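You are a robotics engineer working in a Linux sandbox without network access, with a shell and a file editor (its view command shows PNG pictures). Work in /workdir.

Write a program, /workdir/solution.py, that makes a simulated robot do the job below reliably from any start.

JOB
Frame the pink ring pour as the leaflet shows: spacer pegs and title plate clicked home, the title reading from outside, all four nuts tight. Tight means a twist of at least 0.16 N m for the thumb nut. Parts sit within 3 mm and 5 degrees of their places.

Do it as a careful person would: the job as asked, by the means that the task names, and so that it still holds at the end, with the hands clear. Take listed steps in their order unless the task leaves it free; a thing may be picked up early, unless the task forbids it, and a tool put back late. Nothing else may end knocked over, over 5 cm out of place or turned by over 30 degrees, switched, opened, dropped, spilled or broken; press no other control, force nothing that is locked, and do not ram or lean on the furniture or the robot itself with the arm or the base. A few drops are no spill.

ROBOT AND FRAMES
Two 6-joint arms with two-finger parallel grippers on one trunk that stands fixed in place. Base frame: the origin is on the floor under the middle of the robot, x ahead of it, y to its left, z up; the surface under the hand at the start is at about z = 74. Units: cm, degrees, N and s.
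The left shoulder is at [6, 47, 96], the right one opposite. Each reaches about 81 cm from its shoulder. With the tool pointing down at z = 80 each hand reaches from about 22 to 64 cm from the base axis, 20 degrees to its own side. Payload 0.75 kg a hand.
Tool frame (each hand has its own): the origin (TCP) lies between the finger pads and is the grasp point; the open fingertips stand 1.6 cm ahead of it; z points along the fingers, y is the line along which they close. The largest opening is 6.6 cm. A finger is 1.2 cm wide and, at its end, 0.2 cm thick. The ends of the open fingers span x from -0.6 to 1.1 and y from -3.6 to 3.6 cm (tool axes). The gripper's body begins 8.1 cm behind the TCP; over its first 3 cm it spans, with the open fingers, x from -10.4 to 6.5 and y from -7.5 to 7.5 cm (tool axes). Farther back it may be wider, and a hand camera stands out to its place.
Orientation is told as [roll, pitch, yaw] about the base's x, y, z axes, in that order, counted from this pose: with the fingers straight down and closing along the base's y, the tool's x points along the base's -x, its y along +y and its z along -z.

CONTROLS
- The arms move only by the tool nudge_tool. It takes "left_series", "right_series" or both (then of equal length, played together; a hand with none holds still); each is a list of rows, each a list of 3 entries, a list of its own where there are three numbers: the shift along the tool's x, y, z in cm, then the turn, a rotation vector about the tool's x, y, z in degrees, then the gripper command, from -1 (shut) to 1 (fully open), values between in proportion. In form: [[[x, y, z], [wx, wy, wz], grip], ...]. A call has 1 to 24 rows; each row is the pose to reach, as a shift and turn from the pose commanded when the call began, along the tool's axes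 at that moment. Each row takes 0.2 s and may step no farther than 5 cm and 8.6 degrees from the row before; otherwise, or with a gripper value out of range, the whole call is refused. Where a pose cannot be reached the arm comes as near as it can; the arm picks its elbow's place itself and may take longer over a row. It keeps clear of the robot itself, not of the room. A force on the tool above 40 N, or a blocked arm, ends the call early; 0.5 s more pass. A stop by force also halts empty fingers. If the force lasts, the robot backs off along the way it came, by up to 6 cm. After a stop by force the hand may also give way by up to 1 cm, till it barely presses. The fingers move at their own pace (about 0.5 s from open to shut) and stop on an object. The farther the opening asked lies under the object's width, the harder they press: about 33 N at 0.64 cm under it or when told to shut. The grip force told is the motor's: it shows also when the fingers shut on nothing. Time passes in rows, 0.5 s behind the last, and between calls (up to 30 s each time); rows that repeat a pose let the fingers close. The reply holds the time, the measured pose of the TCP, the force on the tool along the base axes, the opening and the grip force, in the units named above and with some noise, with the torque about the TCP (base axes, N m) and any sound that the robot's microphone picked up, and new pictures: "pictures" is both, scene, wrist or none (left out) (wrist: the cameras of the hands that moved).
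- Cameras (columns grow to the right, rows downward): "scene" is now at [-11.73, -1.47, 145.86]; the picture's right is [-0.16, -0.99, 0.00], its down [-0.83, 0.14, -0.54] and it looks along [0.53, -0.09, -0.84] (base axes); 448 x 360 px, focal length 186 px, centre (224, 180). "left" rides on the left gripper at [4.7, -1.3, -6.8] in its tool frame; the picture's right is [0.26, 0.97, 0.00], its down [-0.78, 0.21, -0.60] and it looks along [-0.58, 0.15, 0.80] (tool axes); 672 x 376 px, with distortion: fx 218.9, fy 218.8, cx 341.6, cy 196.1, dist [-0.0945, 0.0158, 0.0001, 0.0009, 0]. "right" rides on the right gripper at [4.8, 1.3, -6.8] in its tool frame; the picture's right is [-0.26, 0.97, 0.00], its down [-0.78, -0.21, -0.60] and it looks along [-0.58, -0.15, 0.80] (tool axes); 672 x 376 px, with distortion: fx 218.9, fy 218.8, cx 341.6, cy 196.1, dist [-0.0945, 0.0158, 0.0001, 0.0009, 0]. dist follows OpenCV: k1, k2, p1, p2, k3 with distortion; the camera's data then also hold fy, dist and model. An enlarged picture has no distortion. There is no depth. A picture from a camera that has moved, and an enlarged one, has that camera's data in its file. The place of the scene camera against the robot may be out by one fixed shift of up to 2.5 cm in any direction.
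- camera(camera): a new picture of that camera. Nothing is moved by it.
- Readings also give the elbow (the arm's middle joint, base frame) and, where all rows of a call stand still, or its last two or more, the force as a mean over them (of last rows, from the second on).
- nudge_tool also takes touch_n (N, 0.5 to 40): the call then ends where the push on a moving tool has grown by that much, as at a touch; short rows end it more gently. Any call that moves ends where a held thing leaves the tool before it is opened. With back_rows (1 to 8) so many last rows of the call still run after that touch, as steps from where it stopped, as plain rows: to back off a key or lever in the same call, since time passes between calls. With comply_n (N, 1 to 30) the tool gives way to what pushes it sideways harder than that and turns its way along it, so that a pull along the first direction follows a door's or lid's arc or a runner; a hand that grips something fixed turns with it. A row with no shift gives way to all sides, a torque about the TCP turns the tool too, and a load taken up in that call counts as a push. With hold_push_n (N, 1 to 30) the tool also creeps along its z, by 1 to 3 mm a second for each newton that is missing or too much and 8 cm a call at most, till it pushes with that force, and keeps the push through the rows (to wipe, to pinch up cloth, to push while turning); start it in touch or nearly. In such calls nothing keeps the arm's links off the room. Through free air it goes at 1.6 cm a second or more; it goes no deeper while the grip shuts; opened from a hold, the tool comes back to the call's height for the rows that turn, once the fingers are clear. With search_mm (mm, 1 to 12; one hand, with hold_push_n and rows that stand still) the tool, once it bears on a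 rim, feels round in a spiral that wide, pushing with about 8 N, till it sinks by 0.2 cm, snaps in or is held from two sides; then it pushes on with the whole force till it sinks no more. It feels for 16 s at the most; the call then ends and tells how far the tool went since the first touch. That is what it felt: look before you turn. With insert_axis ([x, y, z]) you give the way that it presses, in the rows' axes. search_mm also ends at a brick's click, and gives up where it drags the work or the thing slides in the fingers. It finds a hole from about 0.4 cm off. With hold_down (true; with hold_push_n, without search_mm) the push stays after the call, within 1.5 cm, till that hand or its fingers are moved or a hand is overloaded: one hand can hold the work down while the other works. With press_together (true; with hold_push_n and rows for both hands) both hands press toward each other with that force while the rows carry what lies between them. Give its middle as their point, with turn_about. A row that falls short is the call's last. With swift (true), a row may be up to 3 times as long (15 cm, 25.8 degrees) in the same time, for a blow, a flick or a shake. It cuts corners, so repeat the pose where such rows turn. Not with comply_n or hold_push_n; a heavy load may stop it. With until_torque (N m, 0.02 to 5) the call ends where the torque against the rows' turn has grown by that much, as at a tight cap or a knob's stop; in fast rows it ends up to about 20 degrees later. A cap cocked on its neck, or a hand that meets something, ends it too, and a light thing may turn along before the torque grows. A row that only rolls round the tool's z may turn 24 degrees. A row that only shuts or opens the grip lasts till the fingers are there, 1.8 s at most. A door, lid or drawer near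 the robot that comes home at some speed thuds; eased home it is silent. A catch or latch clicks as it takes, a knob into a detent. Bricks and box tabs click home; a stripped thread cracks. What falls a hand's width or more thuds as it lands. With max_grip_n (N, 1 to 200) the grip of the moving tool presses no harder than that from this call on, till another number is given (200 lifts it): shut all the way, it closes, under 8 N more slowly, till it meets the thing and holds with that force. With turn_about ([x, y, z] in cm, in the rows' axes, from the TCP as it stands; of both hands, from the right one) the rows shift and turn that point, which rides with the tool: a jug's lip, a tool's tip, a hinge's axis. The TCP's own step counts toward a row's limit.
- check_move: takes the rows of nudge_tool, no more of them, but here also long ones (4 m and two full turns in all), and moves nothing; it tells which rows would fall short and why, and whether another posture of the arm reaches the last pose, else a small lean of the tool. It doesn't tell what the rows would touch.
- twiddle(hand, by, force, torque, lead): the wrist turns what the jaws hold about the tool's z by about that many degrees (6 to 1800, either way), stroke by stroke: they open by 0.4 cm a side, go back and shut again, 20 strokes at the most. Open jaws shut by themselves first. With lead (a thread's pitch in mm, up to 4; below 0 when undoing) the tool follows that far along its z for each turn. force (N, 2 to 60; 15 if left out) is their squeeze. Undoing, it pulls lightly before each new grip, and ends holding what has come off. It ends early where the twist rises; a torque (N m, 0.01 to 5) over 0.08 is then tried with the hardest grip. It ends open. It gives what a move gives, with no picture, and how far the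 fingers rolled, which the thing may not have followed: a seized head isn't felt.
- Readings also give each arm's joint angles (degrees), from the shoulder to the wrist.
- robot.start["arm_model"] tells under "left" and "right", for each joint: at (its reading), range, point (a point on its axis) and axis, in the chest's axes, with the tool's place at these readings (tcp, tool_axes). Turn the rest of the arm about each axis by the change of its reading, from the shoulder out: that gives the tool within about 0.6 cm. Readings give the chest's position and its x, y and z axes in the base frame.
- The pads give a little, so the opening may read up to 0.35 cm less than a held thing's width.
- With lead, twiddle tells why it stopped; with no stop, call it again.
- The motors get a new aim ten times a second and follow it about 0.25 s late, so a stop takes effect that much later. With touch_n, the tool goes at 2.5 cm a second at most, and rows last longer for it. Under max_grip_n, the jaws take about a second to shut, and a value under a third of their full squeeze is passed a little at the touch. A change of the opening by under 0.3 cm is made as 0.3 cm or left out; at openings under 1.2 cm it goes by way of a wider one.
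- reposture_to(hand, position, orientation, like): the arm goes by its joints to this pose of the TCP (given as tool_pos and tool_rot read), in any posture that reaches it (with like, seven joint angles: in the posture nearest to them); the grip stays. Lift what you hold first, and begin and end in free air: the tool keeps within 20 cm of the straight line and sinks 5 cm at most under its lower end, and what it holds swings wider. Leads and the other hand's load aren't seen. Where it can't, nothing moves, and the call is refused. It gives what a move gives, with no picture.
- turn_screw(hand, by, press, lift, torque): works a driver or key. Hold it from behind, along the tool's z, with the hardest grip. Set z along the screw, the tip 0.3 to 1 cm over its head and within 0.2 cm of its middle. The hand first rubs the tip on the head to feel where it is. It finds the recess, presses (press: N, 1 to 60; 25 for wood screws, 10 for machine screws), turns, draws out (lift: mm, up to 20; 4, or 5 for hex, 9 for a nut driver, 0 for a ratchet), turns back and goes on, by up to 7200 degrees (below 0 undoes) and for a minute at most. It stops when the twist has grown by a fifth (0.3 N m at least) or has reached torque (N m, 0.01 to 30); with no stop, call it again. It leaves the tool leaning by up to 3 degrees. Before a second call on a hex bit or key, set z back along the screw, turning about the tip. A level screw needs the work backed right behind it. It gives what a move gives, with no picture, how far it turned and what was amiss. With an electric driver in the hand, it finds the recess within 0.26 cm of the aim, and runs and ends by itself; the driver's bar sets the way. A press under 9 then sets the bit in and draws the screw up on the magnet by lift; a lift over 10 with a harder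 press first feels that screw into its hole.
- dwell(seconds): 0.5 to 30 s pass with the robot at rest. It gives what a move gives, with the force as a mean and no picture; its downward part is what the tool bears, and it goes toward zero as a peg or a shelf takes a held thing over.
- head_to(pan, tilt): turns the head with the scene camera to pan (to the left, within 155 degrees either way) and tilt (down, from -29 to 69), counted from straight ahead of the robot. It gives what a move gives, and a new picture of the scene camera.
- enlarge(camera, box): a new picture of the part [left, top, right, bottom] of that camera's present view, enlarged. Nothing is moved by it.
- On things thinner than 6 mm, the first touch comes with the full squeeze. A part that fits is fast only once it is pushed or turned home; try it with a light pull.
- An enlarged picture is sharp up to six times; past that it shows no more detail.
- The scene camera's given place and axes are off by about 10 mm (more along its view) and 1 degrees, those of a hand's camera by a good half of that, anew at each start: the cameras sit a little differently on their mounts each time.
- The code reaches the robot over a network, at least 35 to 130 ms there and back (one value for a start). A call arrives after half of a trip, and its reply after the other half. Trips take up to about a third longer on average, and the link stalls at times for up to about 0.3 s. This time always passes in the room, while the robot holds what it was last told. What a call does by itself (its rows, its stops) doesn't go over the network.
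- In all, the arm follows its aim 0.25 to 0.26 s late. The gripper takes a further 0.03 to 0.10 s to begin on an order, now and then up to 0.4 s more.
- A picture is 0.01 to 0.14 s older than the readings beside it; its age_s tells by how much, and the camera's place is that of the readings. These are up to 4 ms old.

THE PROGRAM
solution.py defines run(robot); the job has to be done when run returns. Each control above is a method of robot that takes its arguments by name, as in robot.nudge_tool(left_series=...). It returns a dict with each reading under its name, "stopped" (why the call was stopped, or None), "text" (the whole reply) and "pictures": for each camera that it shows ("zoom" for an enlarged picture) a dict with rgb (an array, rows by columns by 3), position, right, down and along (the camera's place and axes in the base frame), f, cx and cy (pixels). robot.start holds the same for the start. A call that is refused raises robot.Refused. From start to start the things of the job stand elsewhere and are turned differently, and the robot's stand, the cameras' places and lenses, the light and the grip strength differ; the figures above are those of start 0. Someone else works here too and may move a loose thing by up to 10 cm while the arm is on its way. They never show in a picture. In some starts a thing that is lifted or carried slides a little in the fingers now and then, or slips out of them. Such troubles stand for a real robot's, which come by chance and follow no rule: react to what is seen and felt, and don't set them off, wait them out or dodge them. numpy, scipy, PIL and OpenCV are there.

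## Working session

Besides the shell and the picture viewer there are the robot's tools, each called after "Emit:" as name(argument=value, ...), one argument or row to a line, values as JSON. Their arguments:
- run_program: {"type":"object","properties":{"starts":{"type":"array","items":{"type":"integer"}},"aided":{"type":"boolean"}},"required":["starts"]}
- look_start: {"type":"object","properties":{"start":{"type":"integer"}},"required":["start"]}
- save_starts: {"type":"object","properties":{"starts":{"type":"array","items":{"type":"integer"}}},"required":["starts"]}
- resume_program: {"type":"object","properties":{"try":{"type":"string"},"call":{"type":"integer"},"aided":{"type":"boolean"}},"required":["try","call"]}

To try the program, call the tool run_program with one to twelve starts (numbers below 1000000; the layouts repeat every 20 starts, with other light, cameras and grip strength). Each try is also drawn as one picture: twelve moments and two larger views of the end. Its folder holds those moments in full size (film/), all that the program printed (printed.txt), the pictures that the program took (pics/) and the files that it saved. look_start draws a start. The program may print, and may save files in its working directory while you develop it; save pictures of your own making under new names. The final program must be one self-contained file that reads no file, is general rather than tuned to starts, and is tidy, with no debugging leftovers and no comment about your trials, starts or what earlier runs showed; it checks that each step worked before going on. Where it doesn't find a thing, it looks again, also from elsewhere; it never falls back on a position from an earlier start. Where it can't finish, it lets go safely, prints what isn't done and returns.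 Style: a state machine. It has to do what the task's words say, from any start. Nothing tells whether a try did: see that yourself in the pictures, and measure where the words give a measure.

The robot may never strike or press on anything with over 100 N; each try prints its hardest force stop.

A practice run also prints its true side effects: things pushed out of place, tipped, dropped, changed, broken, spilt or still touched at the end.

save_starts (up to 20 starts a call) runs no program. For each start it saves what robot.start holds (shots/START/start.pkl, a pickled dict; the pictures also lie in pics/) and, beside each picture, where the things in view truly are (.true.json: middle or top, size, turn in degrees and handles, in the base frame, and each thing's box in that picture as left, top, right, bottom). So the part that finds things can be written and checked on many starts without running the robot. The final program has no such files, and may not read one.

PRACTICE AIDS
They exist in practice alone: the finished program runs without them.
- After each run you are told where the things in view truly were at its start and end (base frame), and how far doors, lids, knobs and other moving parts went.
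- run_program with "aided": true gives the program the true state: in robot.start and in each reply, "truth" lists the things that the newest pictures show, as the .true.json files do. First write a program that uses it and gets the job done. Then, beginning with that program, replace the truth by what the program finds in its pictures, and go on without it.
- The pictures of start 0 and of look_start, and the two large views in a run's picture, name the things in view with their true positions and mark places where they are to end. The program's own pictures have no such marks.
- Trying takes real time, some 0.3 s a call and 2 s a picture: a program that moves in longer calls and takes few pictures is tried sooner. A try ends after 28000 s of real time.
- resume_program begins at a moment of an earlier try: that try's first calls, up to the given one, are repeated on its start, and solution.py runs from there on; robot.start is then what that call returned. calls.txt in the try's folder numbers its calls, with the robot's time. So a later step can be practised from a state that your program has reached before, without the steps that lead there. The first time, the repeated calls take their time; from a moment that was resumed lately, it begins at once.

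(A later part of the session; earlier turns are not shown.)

```bash
cd /workdir; cat src/b_vision.py src/e_survey.py
```

```text
# ---------------------------------------------------------------------------- pictures and outline fitting

DARK, LIGHT, WARM, BLUISH = (-0.6, -0.6, -0.6), (0.6, 0.6, 0.6), (0.7, 0, -0.7), (0, 0, 1)


class Picture:
    """A picture with its lens model, the camera's pose, and the solids that hide part of the view."""

    def __init__(self, data):
        self.rgb = data["rgb"]
        self.smooth = cv2.GaussianBlur(self.rgb.astype(np.float32), (0, 0), 0.7)
        self.focal = np.array([data["f"], data.get("fy", data["f"])])
        self.centre = np.array([data["cx"], data["cy"]]) - 0.5
        self.lens = data.get("dist", np.zeros(5))
        U, _, V = np.linalg.svd(np.stack([data["right"], data["down"], data["along"]], 1))
        self.told = pose(U @ V, data["position"])
        self.camera = self.told
        self.blockers = []

    def _distort(self, x):
        k1, k2, p1, p2 = self.lens[:4]
        a, b = x[..., :1], x[..., 1:]
        r2 = np.minimum(a * a + b * b, 4.5)
        skew = np.concatenate([2 * p1 * a * b + p2 * (r2 + 2 * a * a), p1 * (r2 + 2 * b * b) + 2 * p2 * a * b], -1)
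        return (x * (1 + k1 * r2 + k2 * r2 * r2) + skew) * self.focal + self.centre

    def pixels(self, points):
        local = apply(inverse(self.camera), points)
        return self._distort(local[..., :2] / np.maximum(local[..., 2:], 0.1))

    def rays(self, pixels):
        pixels = np.asarray(pixels, float)
        x = (pixels - self.centre) / self.focal
        for _ in range(12):
            x = x + (pixels - self._distort(x)) / self.focal
        return unit(np.concatenate([x, np.ones_like(x[..., :1])], -1)) @ self.camera[:3, :3].T

    def on_level(self, pixels, z):
        """Where the rays through these pixels meet the height z."""
        rays, eye = self.rays(pixels), self.camera[:3, 3]
        return eye + rays * (z - eye[2]) / rays[..., 2:]

    def shows(self, points, margin=3):
        local, pixels = apply(inverse(self.camera), points), self.pixels(points)
        ahead = (local[..., 2] > 1) & (np.hypot(local[..., 0], local[..., 1]) < 2.1 * local[..., 2])
        size = np.array(self.rgb.shape[1::-1])
        return ahead & ((pixels > margin) & (pixels < size - 1 - margin)).all(-1)

    def unblocked(self, points, others=(), margin=0.08):
        free = self.shows(points)
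        for solids, T in list(self.blockers) + list(others):
            local, eye = apply(inverse(T), points), apply(inverse(T), self.camera[:3, 3])
            for solid in solids:
                free &= ~solid.hides(local, eye, margin)
        return free

    def sample(self, pixels, image=None):
        grid = pixels.astype(np.float32).reshape(-1, pixels.shape[-2], 2)
        image = self.smooth if image is None else image
        values = cv2.remap(image, grid[..., 0], grid[..., 1], cv2.INTER_LINEAR, borderMode=cv2.BORDER_REPLICATE)
        return values.reshape(*pixels.shape[:-1], -1)

    def colours(self, points):
        return self.sample(self.pixels(points))


def outside(excess):
    """The signed distance to a solid, from how far a point lies beyond each pair of its faces."""
    return np.linalg.norm(np.maximum(excess, 0), axis=-1) + np.minimum(excess.max(-1), 0)


def least_gap(points, solids, limit=3.0):
    """For each set of points (last but one axis), its distance to the nearest of some posed shapes."""
    least = np.full(points.shape[:-2], limit)
    cloud = points.reshape(-1, 3)
    middle = (cloud.min(0) + cloud.max(0)) / 2
    radius = np.linalg.norm(cloud - middle, axis=1).max()
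    for shape, T in solids:
        close = [solid for solid in shape if solid.gap(apply(inverse(T), middle)) < radius + limit]
        local = apply(inverse(T), points) if close else None
        for solid in close:
            least = np.minimum(least, solid.gap(local).min(-1))
    return least


class Box:
    """A block. `edges` gives rows of point, direction and whether the point is on the silhouette."""

    def __init__(self, low, high, tone=None, step=0.5, creases=True):
        self.low, self.high = np.array(low, float), np.array(high, float)
        self.middle, self.tone, self.step, self.creases = (self.low + self.high) / 2, tone, step, creases

    def edges(self, eye):
        rows = [np.zeros((0, 7))]
        faces = [((lo, e < lo), (hi, e > hi)) for lo, hi, e in zip(self.low, self.high, eye)]
        for a in range(3):
            b, c = (a + 1) % 3, (a + 2) % 3
            length = self.high[a] - self.low[a]
            n = max(2, int(length / self.step + 0.3))
            for at_b, seen_b in faces[b]:
                for at_c, seen_c in faces[c]:
                    if seen_b != seen_c or (seen_b and self.creases):
                        row = np.zeros((n, 7))
                        row[:, a] = self.low[a] + (np.arange(n) + 0.5) / n * length
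                        row[:, [b, c, 3 + a, 6]] = at_b, at_c, 1, seen_b != seen_c
                        rows.append(row)
        return np.concatenate(rows)

    def hides(self, points, eye, margin=-0.02):
        way = eye - points
        way = np.where(abs(way) < 1e-9, 1e-9, way)
        a, b = (self.low - margin - points) / way, (self.high + margin - points) / way
        return np.maximum(np.minimum(a, b).max(1), 0) < np.minimum(np.maximum(a, b).min(1), 1)

    def gap(self, points):
        return outside(abs(points - self.middle) - (self.high - self.low) / 2)

    def placed(self, T):
        """This block, shifted and turned by quarter turns."""
        corners = apply(T, [self.low, self.high])
        return Box(corners.min(0), corners.max(0), self.tone, self.step, self.creases)


class Cone:
    """An upright cylinder or blunt cone; with equal heights, a circle drawn on a face."""

    def __init__(self, xy, heights, radii, tone=None, count=24, rims=(True, True), step=0.25):
        self.foot = np.array([*xy, 0.0])
        self.heights, self.radii = np.broadcast_to(heights, 2), np.broadcast_to(radii, 2)
        self.middle, self.tone, self.rims, self.step = self.foot + UP * self.heights.mean(), tone, rims, step
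        self.length = self.heights[1] - self.heights[0]
        self.slope = (self.radii[1] - self.radii[0]) / self.length if self.length else 0.0
        angles = (np.arange(count) + 0.5) * 2 * np.pi / count
        self.spokes = np.stack([np.cos(angles), np.sin(angles), 0 * angles], 1)

    def edges(self, eye):
        eye, solid = eye - self.foot, self.length > 0
        radius_at_eye = self.radii[0] + self.slope * (eye[2] - self.heights[0])
        front = (self.spokes @ eye > radius_at_eye) & solid
        caps = (eye[2] < self.heights[0], eye[2] > self.heights[1])
        rows = [np.zeros((0, 7))]
        for end in (0, 1)[0 if solid else 1:]:
            if self.rims[end]:
                rim = self.foot + self.spokes * self.radii[end] + UP * self.heights[end]
                rows.append(np.column_stack([rim, np.cross(UP, self.spokes), front != caps[end]])[front | caps[end]])
        away = np.hypot(eye[0], eye[1])
        if solid and self.step and away > abs(radius_at_eye):
            n = max(2, int(self.length / self.step + 0.3))
            for sign in (-1, 1):
                angle = np.arctan2(eye[1], eye[0]) + sign * np.arccos(radius_at_eye / away)
                a, b = self.foot + np.outer(self.radii, [np.cos(angle), np.sin(angle), 0]) + np.outer(self.heights, UP)
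                line = a + (np.arange(n)[:, None] + 0.5) / n * (b - a)
                rows.append(np.column_stack([line, np.tile(unit(b - a), (n, 1)), np.ones(n)]))
        return np.concatenate(rows)

    def hides(self, points, eye, margin=-0.025):
        hit = np.zeros(len(points), bool)
        if self.length <= 0:
            return hit
        way, points = eye - points, points - self.foot
        rise = np.where(abs(way[:, 2]) < 1e-9, 1e-9, way[:, 2])
        a, b = (self.heights[0] - margin - points[:, 2]) / rise, (self.heights[1] + margin - points[:, 2]) / rise
        first, last = np.maximum(np.minimum(a, b), 0), np.minimum(np.maximum(a, b), 1)
        radius, growth = self.radii[0] + margin + self.slope * (points[:, 2] - self.heights[0]), self.slope * rise
        square = (way[:, :2] ** 2).sum(1) - growth ** 2
        nearest = (radius * growth - (points[:, :2] * way[:, :2]).sum(1)) / np.where(abs(square) < 1e-9, 1e-9, square)
        for t in (first, last, np.clip(nearest, first, last)):
            hit |= np.linalg.norm(points[:, :2] + t[:, None] * way[:, :2], axis=1) < radius + growth * t
        return hit & (first < last)

    def gap(self, points):
        x, y, z = np.moveaxis(points - self.middle, -1, 0)
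        radius = self.radii.mean() + self.slope * np.clip(z, -self.length / 2, self.length / 2)
        return outside(np.stack([np.hypot(x, y) - radius, abs(z) - self.length / 2], -1))

    def placed(self, T):
        return Cone(apply(T, self.foot)[:2], self.heights + T[2, 3], self.radii, self.tone, len(self.spokes),
                    self.rims, self.step)


class Hull:
    """A convex solid that only hides other things."""

    def __init__(self, corners):
        self.planes = np.unique(ConvexHull(corners).equations.round(6), axis=0)

    def hides(self, points, eye, margin=0.0):
        outside = points @ self.planes[:, :3].T + self.planes[:, 3] - margin
        rate = (eye - points) @ self.planes[:, :3].T
        rate = np.where(abs(rate) < 1e-9, 1e-9, rate)
        t = -outside / rate
        return np.maximum(np.where(rate < 0, t, -9).max(1), 0) < np.minimum(np.where(rate > 0, t, 9).min(1), 1)


class Outline:
    """The visible edge points of a shape in one picture, with their inward normals in pixels."""

    def __init__(self, picture, shape, T, others=()):
        eye = apply(inverse(T), picture.camera[:3, 3])
        rows = [solid.edges(eye) for solid in shape]
        owner = np.concatenate([np.full(len(r), i) for i, r in enumerate(rows)])
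        rows = np.concatenate(rows)
        self.kept = picture.unblocked(apply(T, rows[:, :3]), others)
        for i, solid in enumerate(shape):
            self.kept &= ~solid.hides(rows[:, :3], eye) | (owner == i)
        rows, self.owner = rows[self.kept], owner[self.kept]
        self.picture, self.points = picture, rows[:, :3]
        self.pixels = picture.pixels(apply(T, self.points))
        self.along = unit(picture.pixels(apply(T, self.points + 0.01 * rows[:, 3:6])) - self.pixels)
        normals = self.along[:, ::-1] * [-1, 1]
        middles = np.array([solid.middle for solid in shape])[self.owner]
        inward = picture.pixels(apply(T, self.points + 0.01 * unit(middles - self.points))) - self.pixels
        self.normals = normals * np.where((normals * inward).sum(1) < 0, -1, 1)[:, None]
        self.tones = np.array([solid.tone or (0, 0, 0) for solid in shape])[self.owner] * rows[:, 6:]

    def strength(self, steps):
        """How strong colour steps are, with little credit for those that go against a solid's tone."""
        return np.linalg.norm(steps, axis=-1) * np.where((steps * self.tones[:, None]).sum(-1) < 0, 0.1, 1)

    def seek(self, reach):
        """Find, within `reach` pixels of each point, the edge that it belongs to."""
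        offsets = np.arange(-reach - 2, reach + 2.1, 0.5)
        line = self.pixels[:, None] + offsets[None, :, None] * self.normals[:, None]
        values = sum(self.picture.sample(line + k * self.along[:, None]) for k in (-0.7, 0, 0.7)) / 3
        offsets, step = offsets[2:-2], self.strength(values[:, 3:-1] - values[:, 1:-3])
        inner = step[:, 1:-1]
        peaks = (inner >= step[:, :-2]) & (inner > step[:, 2:])
        score = peaks * np.sqrt(np.minimum(inner, 30)) * np.exp(-0.5 * (offsets[1:-1] / (0.7 * reach)) ** 2)
        best, each = score.argmax(1) + 1, np.arange(len(score))
        a, b, c = step[each, best - 1], step[each, best], step[each, best + 1]
        found = offsets[best] + np.clip(0.25 * (a - c) / np.minimum(a - 2 * b + c, -1e-6), -0.3, 0.3)
        self.found = self.pixels + found[:, None] * self.normals
        self.weights = np.where(score.max(1) > 0, np.clip((b - 2) / 5, 0, 1), 0)

    def misses(self, T):
        return ((self.picture.pixels(apply(T, self.points)) - self.found) * self.normals).sum(1)


class Fit:
    """The pose of a shape that best matches the edges in some pictures.

    `freedom` tells how far the pose may stray from the guess: three shifts and three turns in its own axes.
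    `quality` is the share of the visible outline that lies on an edge.
    """

    def __init__(self, pictures, shape, guess, freedom, reaches=(8, 5, 3, 2, 2), others=()):
        stiffness, x = np.diag(1 / np.array(freedom, float) ** 2), np.zeros(6)
        self.pose, self.quality, self.count, self.outlines = guess, 0.0, 0, []
        for reach in reaches:
            outlines = [Outline(picture, shape, guess @ twist(x), others) for picture in pictures]
            outlines = [outline for outline in outlines if len(outline.points)]
            if sum(len(outline.points) for outline in outlines) < 8:
                return
            for outline in outlines:
                outline.seek(reach)
            trust = np.concatenate([outline.weights for outline in outlines])

            def misses(change):
                T = guess @ twist(change)
                return np.concatenate([outline.misses(T) for outline in outlines])

            miss = misses(x)
            slopes = np.stack([(misses(x + 1e-3 * axis) - miss) / 1e-3 for axis in np.eye(6)], 1)
            for _ in range(5):
                weights = trust / (1 + (miss / (0.3 * reach)) ** 2) ** 2
                normal = slopes.T @ (slopes * weights[:, None]) + stiffness
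                step = -np.linalg.solve(normal, slopes.T @ (weights * miss) + stiffness @ x)
                x, miss = x + step, miss + slopes @ step
        self.pose, self.outlines, self.spread = guess @ twist(x), outlines, np.linalg.inv(normal)
        self.matched = (abs(miss) < 1.2) & (trust > 0.3)
        self.owner = np.concatenate([outline.owner for outline in outlines])
        self.quality, self.count = self.matched.mean(), len(miss)


def slide_to_edges(picture, shape, guess, reach, others=(), keep_level=True):
    """Shift a guess by up to `reach` pixels to where its outline covers the strongest edges."""
    outline = Outline(picture, shape, guess, others)
    if len(outline.points) < 8:
        return guess
    stride = max(2.0, reach / 32)
    image = cv2.GaussianBlur(picture.smooth, (0, 0), 0.75 * stride)
    steps = np.arange(-reach, reach + 1, stride)
    offsets = np.stack(np.meshgrid(steps, steps), -1).reshape(-1, 2)
    places = outline.pixels[:, None] + offsets[None]
    slopes = sum(picture.sample(places, cv2.Sobel(image, -1, 1 - k, k) / 8) * outline.normals[:, None, k:k + 1]
                 for k in (0, 1))
    offset = offsets[np.minimum(outline.strength(slopes), 6).mean(0).argmax()]
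    middle = apply(guess, outline.points.mean(0))
    goal = picture.pixels(middle) + offset
    if keep_level:
        return shift(*(picture.on_level(goal, middle[2]) - middle)) @ guess
    eye = picture.camera[:3, 3]
    swing = turn(np.degrees(np.cross(unit(middle - eye), picture.rays(goal))))
    return pose(swing, eye - swing @ eye) @ guess


# ---------------------------------------------------------------------------- finding the way around

TABLE_GUESS = 74.0
HEAD_AIMS = ((0, 50), (0, 42), (12, 50), (-12, 50))


class Overview:
    """The head camera. Its true pose is taken from its view of the frame back."""

    def __init__(self, robot):
        self.robot, self.correction, self.wide = robot, np.eye(4), None

    def look(self, T, low, high):
        """An enlarged picture of a level patch, given by its corners in the axes of T."""
        self.wide.camera = self.correction @ self.wide.told
        pixels = self.wide.pixels(apply(T, [(x, y, 0) for x in (low[0], high[0]) for y in (low[1], high[1])]))
        box = np.clip([pixels.min(0), pixels.max(0) + 1], 0, self.wide.rgb.shape[1::-1]).astype(int).ravel()
        picture = Picture(self.robot.enlarge(camera="scene", box=box.tolist())["pictures"]["zoom"])
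        picture.camera = self.correction @ picture.told
        return picture

    def find_back(self):
        """Look for a dark square on lighter ground. Gives the frame back's pose as this camera has it."""
        self.wide = Picture(self.robot.camera(camera="scene")["pictures"]["scene"])
        z = TABLE_GUESS + 1.7
        grid = np.stack(np.meshgrid(np.arange(20.0, 80), np.arange(-45.0, 46), [z], indexing="ij"), -1)[:, :, 0]
        light = np.log(self.wide.colours(grid).mean(-1) + 5)
        contrast = (cv2.blur(light, (29, 29)) - cv2.blur(light, (21, 21)))[12:-12, 12:-12]
        middle = grid[12:-12, 12:-12][np.unravel_index(contrast.argmax(), contrast.shape)]
        picture = self.look(flat(*middle), (-18, -18), (20, 18))
        fit = best_back(picture, flat(*middle), 30, (0, -5, 5, -12, 12))
        if fit.quality < 0.7:
            raise Setback("the frame back is not to be seen")
        return fit.pose


def best_back(picture, guess, reach, yaws):
    """Fit the bare frame back, freely in space, from a few first guesses."""
    best = None
    for yaw in yaws:
        start = slide_to_edges(picture, BACK, guess @ flat(0, 0, 0, yaw), reach, keep_level=False)
        fit = Fit([picture], BACK, start, (3, 3, 3, 5, 5, 5), (12, 8, 5, 3, 2, 2))
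        if best is None or fit.quality > best.quality:
            best = fit
        if best.quality > 0.88:
            break
    return best


class Calibration:
    """Finds the joints' zero errors, the hand cameras' seats and the frame back's pose from pictures of it."""

    VIEWS = 9
    SPREAD = np.array([3.0] * 6 + [0.5] * 3 + [0.6] * 3)
    NOISE = np.diag(np.array([0.06] * 3 + [0.15] * 3) ** 2)

    def __init__(self, arms, back):
        self.arms, self.views = arms, []
        self.first = np.r_[back[:2, 3], TABLE_GUESS + 1.7, yaw_of(back)]
        self.errors, self.back = np.zeros(28), flat(*self.first)

    def viewpoints(self, arm):
        """Reachable poses from which the hand sees the frame back, as unlike each other as they can be."""
        rng, centre, poses = np.random.default_rng(0), self.back[:3, 3], []
        outward = heading(centre - arm.shoulder)
        while len(poses) < 150:
            R = (lean(outward + rng.uniform(-50, 50), rng.choice([0, 0, 15, 30]))
                 @ rot_z(outward / 2 + rng.uniform(-80, 80)) @ TOOL_DOWN)
            sight = R @ [-0.4, 0, 0.92]
            T = pose(R, centre + [*rng.uniform(-6, 6, 2), 0] + sight / sight[2] * rng.uniform(11, 19))
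            if arm.slack(T) > 8:
                poses.append(T)
        joints = np.array([arm.backward(T) for T in poses]) / [8, 15, 25, 20, 20, 50]
        chosen = [int(np.argmax([T[2, 3] - tilt_of(T @ pose(TOOL_DOWN)) for T in poses]))]
        while len(chosen) < self.VIEWS:
            chosen.append(int(np.linalg.norm(joints[:, None] - joints[chosen], axis=2).min(1).argmax()))
        return [poses[i] for i in chosen[:1] + sorted(chosen[1:], key=lambda i: joints[i, 5])]

    def learn(self, arm):
        """Tells how many pictures could be used."""
        used = 0
        for goal in self.viewpoints(arm):
            arm.travel(goal, 0, rest=3)
            picture = arm.look()
            fit = best_back(picture, self.back, 64 if used == 0 else 30, (0, -4, 4, -8, 8))
            if fit.quality > 0.65 and fit.count > 80:
                weight = np.linalg.inv(np.linalg.cholesky(fit.spread + self.NOISE))
                self.views.append((arm, picture.joints, inverse(picture.camera) @ fit.pose, weight))
                self.solve()
                arm.goal, used = arm.tool(), used + 1
        return used

    def _take(self, errors):
        for arm, own in zip(self.arms, errors[:24].reshape(2, 12)):
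            arm.offsets, arm.mount = own[:6].copy(), MOUNTS[arm.name] @ twist(own[6:])
        self.errors, self.back = errors, flat(*(self.first + errors[24:]))

    def _misses(self, errors):
        self._take(errors)
        misses = [weight @ twist_of(inverse(self.back) @ arm.forward(joints + arm.offsets) @ arm.mount @ seen)
                  for arm, joints, seen, weight in self.views]
        return np.concatenate(misses + [errors / np.r_[self.SPREAD, self.SPREAD, 2, 2, 1, 2]])

    def solve(self):
        self._take(least_squares(self._misses, self.errors, loss="soft_l1", f_scale=2.5, max_nfev=12).x)
```

```bash
cd /workdir; cat src/f_finding.py; cat an15.py an11.py; ls runs | tail -8
```

```text
# ---------------------------------------------------------------------------- finding the parts

class Map:
    """Some pictures redrawn as a map of the work board, true for things at one height above it.

    `red`, `blue` and `light` are logarithmic, and counted from the board's own colour.
    """

    STEP = 0.2

    def __init__(self, pictures, board, height, others):
        xs, ys = np.arange(-20.6, 17, self.STEP), np.arange(-52, 52, self.STEP)
        local = np.stack(np.meshgrid(xs, ys, [height], indexing="ij"), -1)[:, :, 0]
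        self.points, self.yaw, self.before_leaflet = apply(board, local), yaw_of(board), local[..., 0] < 15
        colour, nearest = np.ones(local.shape, np.float32), np.full(local.shape[:2], np.inf)
        for picture in pictures:
            off_centre = abs(picture.pixels(self.points) / picture.rgb.shape[1::-1] - 0.5).max(-1)
            better = picture.shows(self.points) & (off_centre < nearest)
            better[better] = picture.unblocked(self.points[better], others, 0.3)
            colour[better], nearest[better] = picture.colours(self.points)[better], off_centre[better]
        self.seen, logs = nearest < np.inf, np.log(colour + 3)
        layers = np.stack([logs[..., 0] - logs[..., 1], logs[..., 2] - logs[..., 1], logs[..., 1]], -1)
        ground = layers[self.seen & (abs(local[..., 0] + 2) < 15) & (abs(local[..., 1]) < 37)]
        if len(ground) > 100:
            ground = ground[ground[:, 2] > np.percentile(ground[:, 2], 90) - 0.8]
            blueness = ground[:, 1] - ground[:, 0]
            layers -= np.median(ground[blueness >= np.percentile(blueness, 65)], 0)
        self.red, self.blue, self.light = np.moveaxis(layers, -1, 0)

    def like(self, red, blue, spread):
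        return np.exp(-((self.red - red) ** 2 + (self.blue - blue) ** 2) / spread ** 2) * self.seen

    def brass(self):
        return np.clip(-self.blue - 1.5 * self.red, 0, 0.4) / 0.4 * (self.red > 0.12) * (self.light > -1) * self.seen

    def patches(self, field, length, width, least, rim=0.0, clear=0.8):
        """The poses of patches of this size that a field fills, best first. What lies round them counts against."""
        span = np.arange(-length / 2 - 2, length / 2 + 2.1, self.STEP)
        xs, ys = np.meshgrid(span - span.mean(), span - span.mean(), indexing="ij")
        angles, scores = [0] if length == width else np.arange(-90, 90, 60 / length), []

        def off_axis(x, y, angle):
            along, across = np.tensordot(rot_z(-angle)[:2, :2], [x, y], 1)
            return np.hypot(np.maximum(abs(along) - (length - width) / 2, 0), across) - width / 2

        for angle in angles:
            off = off_axis(xs, ys, angle)
            inner, outer = off <= 0, abs(off - clear - 0.4) < 0.4
            kernel = inner / inner.sum() - rim * outer / outer.sum()
            scores.append(cv2.filter2D(field.astype(np.float32), -1, kernel, borderType=cv2.BORDER_CONSTANT))
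        best, score, found = np.argmax(scores, 0), np.max(scores, 0), []
        while score.max() > least and len(found) < 8:
            place = np.unravel_index(score.argmax(), score.shape)
            point, yaw = self.points[place], angles[best[place]] + self.yaw
            found.append(flat(*point, yaw))
            x, y, _ = np.moveaxis(self.points - point, -1, 0)
            score[off_axis(x, y, yaw) < 0.7 * width] = 0
        return found

    def small_things(self, back):
        """Pegs, nuts and the plate, each where it would be if it stood upright on the board."""
        brass = self.brass()
        nuts = self.patches((brass > 0.75) * 1.0, 1.8, 1.8, 0.42, 1.5)
        for T in nuts:
            brass[np.linalg.norm(self.points - T[:3, 3], axis=-1) < 1.7] = 0
        plates = [T @ flat(0, 0, 0, 90) for T in self.patches(np.minimum(brass / 0.45, 1), 5.4, 1.2, 0.25, 0.7)[:1]]
        white = self.like(0.1, -0.1, 0.075) * (self.light > -0.4)
        white[abs(apply(inverse(back), self.points)[..., :2]).max(-1) < 7] *= 0.72  # the grommets are white too
        pegs = self.patches(white * self.before_leaflet, 2.2, 2.2, 0.4, 1.0)
        return [Thing(kind, shift(z=kind.rest - 1) @ T) for kind, found in ((PEGS, pegs), (NUTS, nuts), (PLATES, plates))
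                for T in found]


def find_painting(pictures, board, others):
    chart = Map(pictures, board, 4.2, others)
    pink = (chart.red + 0.6 * chart.blue > 0.27) * chart.seen
    fits = []
    for T in chart.patches(pink, 15, 15, 0.3)[:1]:
        picture = facing(pictures, T)
        for yaw in (0, -8, 8, -18, 18, -30, 30):
            guess = slide_to_edges(picture, PAINTING, T @ flat(0, 0, -1.8, yaw), 24, others)
            fits.append(Fit([picture], PAINTING, guess, (2, 2, 0.1, 0.5, 0.5, 8), others=others))
    best = max(fits, key=lambda fit: fit.quality, default=None)
    return [Thing(PAINTINGS, best.pose)] if best and best.quality > 0.45 else []


def find_rails(pictures, board, others):
    chart, rails = Map(pictures, board, RAIL_HEIGHT, others), []
    for T in chart.patches(chart.like(0.32, -0.48, 0.11), 19, 2.2, 0.45, 0.2, 1.4):
        picture, fits = facing(pictures, T), []
        for shape in (LOWER_RAIL, UPPER_RAIL):
            for along in (-1.5, 1.5):
                guess = slide_to_edges(picture, shape, T @ shift(along, 0, -RAIL_HEIGHT), 12, others)
                fits.append((Fit([picture], shape, guess, (2, 2, 0.15, 4, 0.5, 4), (6, 4, 3, 2), others), shape))
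        fit, shape = max(fits, key=lambda pair: pair[0].quality)
        if fit.quality > 0.66 and all(abs(apply(inverse(rail.pose), fit.pose[:3, 3])[1]) > 2 for rail in rails):
            kind = UPPER_RAILS if shape is UPPER_RAIL else DRILLED_RAILS if is_drilled(picture, fit.pose) else LOWER_RAILS
            rails.append(Thing(kind, fit.pose))
    return rails


def is_drilled(picture, T):
    """Whether a rail has the plate's two dark holes in its top."""
    patch = np.stack(np.meshgrid(np.linspace(-0.7, 0.7, 15), np.linspace(-0.7, 0.7, 15), [RAIL_HEIGHT]), -1)[:, :, 0]
    lights = [picture.colours(apply(T, patch + [x, 0, 0])).mean(-1) for x in (-1.8, 1.8)]
    return all(light.min() < 0.72 * np.median(light) for light in lights)


def facing(pictures, T):
    """The picture that has a place nearest its middle."""
    return min(pictures, key=lambda picture: abs(picture.pixels(T[:3, 3]) / picture.rgb.shape[1::-1] - 0.5).max())


def legibility(picture, T):
    """How much the plate's face looks like its title, read the right way round."""
    face = np.stack(np.meshgrid(np.arange(0.45, -0.5, -0.05), np.arange(2.7, -2.75, -0.05), [0], indexing="ij"), -1)
    ink = -picture.colours(apply(T, face[:, :, 0])).mean(-1)
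    return cv2.matchTemplate(ink, np.repeat(TITLE, 2, 0), cv2.TM_CCOEFF_NORMED).max()


def examine(thing, view, others, freedom=None):
    """Fit a thing to a hand's view of it: a wide picture and, for a small thing, an enlarged one."""
    kind, wide, freedom = thing.kind, view[0], thing.kind.lying if freedom is None else freedom
    scale = wide.focal[0] / np.linalg.norm(thing.pose[:3, 3] - wide.camera[:3, 3])
    upright = levelled(thing.pose, thing.pose[2, 3])
    fits = []
    for guess in ([thing.pose] if tilt_of(thing.pose) > 2 else []) + [upright @ tilt for tilt in kind.tilts]:
        guess = slide_to_edges(wide, kind.shape, guess, int(1.6 * scale), others, keep_level=not kind.small)
        fits.append(Fit([wide], kind.shape, guess, freedom, (6, 4, 3, 2, 2), others))
    fits = sorted(fits, key=lambda fit: -fit.quality)[:3]
    fits = [Fit(view[-1:] if kind.small else view, kind.shape, fit.pose, freedom, (12, 8, 5, 3, 3), others) for fit in fits]
    if kind is PLATES:
        for fit in fits:
            fit.pose = max(fit.pose, fit.pose @ flat(0, 0, 0, 180), key=lambda T: legibility(view[-1], T))
            fit.quality = min(fit.quality + 0.1, legibility(view[-1], fit.pose) + 0.1)
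    return max(fits, key=lambda fit: fit.quality)


from lib import *
def tr(folder,n0,n1):
    log=pickle.load(open('runs/%s/log.pkl'%folder,'rb'))
    for n,name,k,e in log:
        if n0<=n<=n1 and 'time_s' in e and name not in('camera','enlarge'):
            a='left' if 'left_series' in k else 'right'
            print(n,name[:5],a,len(k.get(a+'_series',[])),'%.1f'%e['time_s'],'p',np.array(e[a+'_tool_pos']),'r',np.array(e[a+'_tool_rot']),'F',np.array(e[a+'_contact_force']),'T',np.array(e[a+'_torque']),'w',e[a+'_width'],e[a+'_gripper_force'])
if __name__=='__main__': tr(sys.argv[1],int(sys.argv[2]),int(sys.argv[3]))
from lib import *
def trace(folder,ck,n0,n1,arm=None):
    r=Replay('runs/'+folder); n,t,job=pickle.load(open(sorted(glob.glob('runs/%s/ck_%04d_*.pkl'%(folder,ck)))[-1],'rb'))
    a=job.hands.arm if arm is None else job.arms[arm]
    for n,name,k,e in r.log:
        if n0<=n<=n1 and 'time_s' in e and name not in('camera','enlarge'):
            a._read(e); T=a.tool()
            rows=k.get(a.name+'_series',[])
            print(n,name[:5],len(rows),'%.1f'%e['time_s'],'tip',apply(T,TIP),'ax',apply(T,(0,0,1.6)),'rot',Rotation.from_matrix(T[:3,:3]@TOOL_DOWN).as_euler('xyz',degrees=True),'q',a.joints,'F',a.force,'w',a.width)
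if __name__=='__main__':
    trace(sys.argv[1],*map(int,sys.argv[2:]))
030_start8
031_start8
032_start8
033_start8
034_start0
034_start2
034_start6
034_start8
```

```bash
cd /workdir; grep -n "== #" runs/034_start0/out.txt | awk '{printf "%s %s %s; ", $2,$3,$4} END{print ""}' | cut -c1-3500; awk '/== #5[6-9][0-9]|== #6[0-9][0-9]/{p=1} /== #7[0-9][0-9]/{p=0} p' runs/034_start0/out.txt | cut -c1-220 | head -120
```

```text
#0 0s prepare; #53 92s survey; #56 92s choose; #56 92s take; #69 114s insert; #84 137s verify; #86 137s choose; #86 137s take; #95 150s insert; #117 182s verify; #119 182s choose; #119 182s take; #119 182s relay; #140 216s take; #150 234s insert; #167 261s verify; #169 261s choose; #169 261s take; #169 261s relay; #188 291s take; #199 310s insert; #218 339s verify; #220 339s choose; #220 339s take_painting; #236 373s insert; #261 406s verify; #262 406s recover; #263 407s verify; #264 408s recover; #265 409s verify; #266 410s recover; #267 411s verify; #268 412s recover; #269 413s verify; #273 427s choose; #273 427s take; #281 439s insert; #301 469s verify; #303 469s choose; #303 469s make_room; #307 473s turn_frame; #325 501s choose; #325 501s take; #334 514s insert; #344 527s insert; #352 536s insert; #360 545s recover; #371 561s survey; #375 564s choose; #375 564s take; #383 578s insert; #394 592s insert; #401 599s insert; #408 607s recover; #419 622s survey; #423 625s choose; #423 625s take; #433 642s insert; #440 651s insert; #448 660s insert; #461 675s recover; #471 690s survey; #475 693s choose; #475 693s take; #484 708s insert; #496 723s insert; #511 744s verify; #513 744s choose; #513 744s take; #522 758s insert; #540 793s verify; #542 793s choose; #542 793s make_room; #546 798s turn_frame; #559 820s recover; #562 829s survey; #566 834s choose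; #566 834s take; #575 849s insert; #592 872s verify; #594 872s choose; #594 872s take; #607 890s insert; #621 913s verify; #623 913s fasten; #647 969s recover; #650 973s verify; #654 980s take; #664 992s insert; #676 1012s verify; #678 1012s fasten; #691 1040s recover; #694 1044s verify; #698 1051s fasten; #710 1073s recover; #713 1077s verify; #717 1084s fasten; #728 1105s recover; #731 1109s verify; #735 1116s fasten; #747 1138s recover; #750 1143s verify; #754 1149s fasten; #766 1171s recover; #769 1175s verify; #773 1182s fasten; #788 1206s verify; #791 1210s choose; #791 1210s take; #803 1226s insert; #813 1244s verify; #815 1244s fasten; #836 1289s recover; #839 1293s verify; #843 1300s fasten; #855 1320s recover; #858 1324s verify; #862 1331s fasten; #874 1351s recover; #877 1355s verify; #881 1362s fasten; #892 1381s recover; #895 1385s verify; #899 1392s fasten; #911 1414s recover; #914 1418s verify; #918 1424s fasten; #930 1445s recover; #933 1449s verify; #937 1455s fasten; #949 1475s recover; #952 1479s verify; #956 1486s take; #966 1498s insert; #981 1520s verify; #983 1520s fasten; #996 1547s recover; #999 1551s verify; #1003 1558s fasten; #1018 1581s verify; #1021 1585s choose; #1021 1585s make_room; #1025 1590s turn_frame; #1037 1618s recover; #1040 1631s survey; #1044 1636s choose; #1044 1636s take; #1058 1675s insert; #1072 1698s verify; #1074 1698s fasten; #1096 1745s recover; #1099 1749s verify; #1103 1756s fasten; #1115 1778s recover; #1118 1782s verify; #1122 1789s fasten; #1133 1810s recover; #1136 1814s verify; #1140 1821s fasten; #1152 1844s recover; #1155 1848s verify; #1159 1855s fasten; #1171 1878s recover; #1174 1882s verify; #1178 1889s fasten; #1190 1913s recover; #1193 1917s verify; #1197 1923s fasten; #1209 1947s recover; #1212 1952s verify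; #1216 1958s take; #1225 1969s insert; #1239 1991s verify; #1241 1991s fasten; #1254 2020s recover; #1257 2024s verify; #1261 2030s fasten; #1273 2055s recover; #1277 2060s verify; #1280 2065s take; #1291 2079s insert; #1299 2092s recover; #1303 2097s verify; #1306 2101s fasten; #1321 2120s verify; #1324 2122s choose; #1
== #562 829s survey
  frame #566 q 0.89 [  48.41   -9.64   75.86 -177.84    0.59] 0.3s
  survey 1.2s upper rail [ 48.5 -33.2  -0.5]; thumb nut [ 29.3 -49.5  -0.5]; thumb nut [ 33.1 -49.3  -0.5]; thumb nut [ 28.3 -31.8  -0.5]; thumb nut [ 28.5 -25.2  -0.5]; title plate [ 30.6 -18.5 155. ]
== #566 834s choose
  plan 0.7s back [  48.41   -9.64   75.61 -177.84    0.  ] seat 8 stay True
== #566 834s take
  examine upper rail #568 q 0.94 [ 48.42 -33.07  74.46  -0.51   0.32] (was [ 48.55 -33.16  74.53  -0.51   0.83]) 0.0s
  grasp right #574 tip [ 42.37 -33.03  76.12] miss [-0.04 -0.01  0.09] rot [-0.07  0.12  0.04] F [ 2.  -0.1  3.1] w 2.30
== #575 849s insert
  frame #577 q 0.74 [  48.47   -9.77   75.67 -178.29    0.26] 0.3s
  examine upper rail #578 q 0.63 [ 48.75 -19.34  79.24   2.53   0.8 ] (was [ 48.72 -19.36  79.24   2.34   0.16]) 0.0s
  held #578 [ -5.8    0.01   3.28   0.25 179.23  -0.7 ] w 2.30
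    bring #579 h 3.20 -> 3.03 F [-5.3 -4.2 -0.6]
  lineup 2.49 #585 tip [ 42.76 -19.76  79.87] miss [ 0.03 -0.03 -0.09] rot [-0.41 -0.24  0.03] F [-1.4  0.1  0.5] w 2.30
    bring #586 h 1.67 -> 1.76 F [0.7 1.2 1.7]
    bring #587 h 1.16 -> 1.19 F [0.3 1.5 1.3]
    bring #588 h 0.59 -> 0.68 F [-0.1  1.8  0.9]
    bring #589 h 0.08 -> 0.16 F [1.1 1.3 1.6]
    bring #590 h -0.40 -> -0.15 F [0.4 0.9 5.4]
== #592 872s verify
  frame #593 q 0.75 [  48.48   -9.73   75.66 -178.3     0.34] 0.1s
  measured #594 upper rail [-0.05  0.   -0.1   0.34  0.2 ] fast False
== #594 872s choose
  plan 0.9s back [  48.48   -9.73   75.61 -178.3     0.  ] seat 11 stay True
== #594 872s take
  examine thumb nut #597 q 0.88 [ 28.75 -25.44  75.48   0.53   4.6 ] (was [ 28.53 -25.25  75.71  -0.52   0.  ]) 0.1s
  examine thumb nut #600 q 0.97 [ 28.68 -25.42  75.64   0.38   1.66] (was [ 28.75 -25.44  75.48   0.53   4.6 ]) 0.1s
  grasp right #606 tip [ 28.82 -25.61  74.7 ] miss [ 0.14  0.03 -0.07] rot [ 0.02 -0.28  0.23] F [-1.2 -0.2  0.2] w 1.75
== #607 890s insert
  frame #610 q 0.86 [  48.47   -9.7    75.61 -178.02    0.27] 0.0s
  held #610 [   0.04   -0.03    0.59  126.87 -126.38   -0.92] w 1.75
    bring #611 h 2.11 -> 2.31 F [ 5.   3.6 -2.5]
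  lineup 1.26 #617 tip [ 38.85 -19.95  79.79] miss [-0.01  0.01 -0.08] rot [0.13 0.16 0.06] F [-0.4  0.   1.9] w 1.75
    bring #618 h 0.45 -> 0.61 F [-0.1 -0.6  6.3]
== #621 913s verify
  frame #622 q 0.75 [  48.5    -9.71   75.54 -178.22    0.03] 0.2s
  examine thumb nut #623 q 0.93 [  39.08  -19.85   80.11 -175.91    0.87] (was [  39.01  -19.81   79.55 -178.22    0.03]) 0.1s
  measured #623 thumb nut [-0.07  0.05  0.56  2.31  0.85] fast False
== #623 913s fasten
  grasp right #630 tip [ 38.74 -20.09  79.27] miss [-0.08 -0.14  0.01] rot [-0.21  0.56  0.1 ] F [-0.8 -1.5  6.4] w 1.80
    roll #631 152 j6 151 z 80.84 w 1.75 
    roll #633 -304 j6 -152 z 80.59 w 3.05 
    roll #635 304 j6 152 z 80.49 w 1.75 
    roll #637 -304 j6 -151 z 80.38 w 3.05 
    roll #639 304 j6 151 z 80.35 w 1.77 
    roll #641 -304 j6 -151 z 80.31 w 3.08 
    roll #643 303 j6 151 z 80.24 w 1.75 
    roll #645 -304 j6 -152 z 80.25 w 3.05 
fasten: the rows must be a list of 1 to 24 entries
== #647 969s recover
== #650 973s verify
  frame #653 q 0.64 [  47.5   -10.12   75.91 -178.32    0.63] 0.6s
  examine thumb nut #654 q 0.89 [  38.44  -20.14   79.81 -178.13    1.63] (was [  37.96  -20.23   79.76 -178.32    0.63]) 0.2s
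  measured #654 thumb nut [-0.48 -0.08  0.05  0.19  1.2 ] fast False
== #654 980s take
  examine thumb nut #657 q 0.89 [  38.46  -20.11   79.81 -179.61    1.4 ] (was [  38.44  -20.14   79.81 -178.13    1.63]) 0.2s
  grasp right #663 tip [ 38.2  -20.21  78.91] miss [-0.06  0.01  0.01] rot [-0.35  0.11 -0.02] F [-0.5  0.2  3. ] w 1.75
== #664 992s insert
  frame #667 q 0.63 [  47.78  -10.2    75.78 -178.63    0.24] 0.5s
  held #667 [  -0.09   -0.04    0.81 -173.71  -46.52    1.92] w 1.75
    bring #668 h 1.65 -> 1.27 F [ 4.5  4.  -7.5]
  lineup 1.14 #672 tip [ 37.93 -20.46  80.06] miss [-0.02 -0.01 -0.51] rot [ 0.12  0.16 -0.29] F [ 2.7  2.9 -7.4] w 1.75
    bring #673 h 0.45 -> 0.10 F [-1.1 -1.8 -0.9]
== #676 1012s verify
  frame #677 q 0.79 [  47.7   -10.29   75.52 -179.18    0.06] 0.0s
  examine thumb nut #678 q 0.87 [  38.1   -20.24   79.77 -178.11    1.21] (was [  38.05  -20.22   79.53 -179.18    0.06]) 0.2s
  measured #678 thumb nut [-0.05  0.02  0.24  1.07  1.17] fast False
== #678 1012s fasten
  grasp right #686 tip [ 37.84 -20.36  78.75] miss [-0.01  0.01  0.01] rot [0.09 0.26 0.19] F [1.2 1.6 5. ] w 1.88
    roll #687 152 j6 152 z 80.31 w 1.85 
    roll #689 -304 j6 -151 z 80.16 w 3.05 
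fasten: the rows must be a list of 1 to 24 entries
== #691 1040s recover
== #694 1044s verify
  frame #697 q 0.81 [  47.7   -10.31   75.68 -179.13    0.13] 0.1s
  examine thumb nut #698 q 0.92 [  38.1   -20.27   79.73 -176.77    2.16] (was [  38.04  -20.26   79.64 -179.13    0.13]) 0.2s
  measured #698 thumb nut [-0.05  0.02  0.08  2.36  2.04] fast False
== #698 1051s fasten
  grasp right #705 tip [ 37.8  -20.48  78.88] miss [-0.04 -0.08  0.01] rot [-0.19  0.26 -0.07] F [-0.2  0.   4.3] w 1.85
    roll #706 152 j6 152 z 80.44 w 1.75 
    roll #708 -304 j6 -151 z 80.31 w 3.05 
fasten: the rows must be a list of 1 to 24 entries
```

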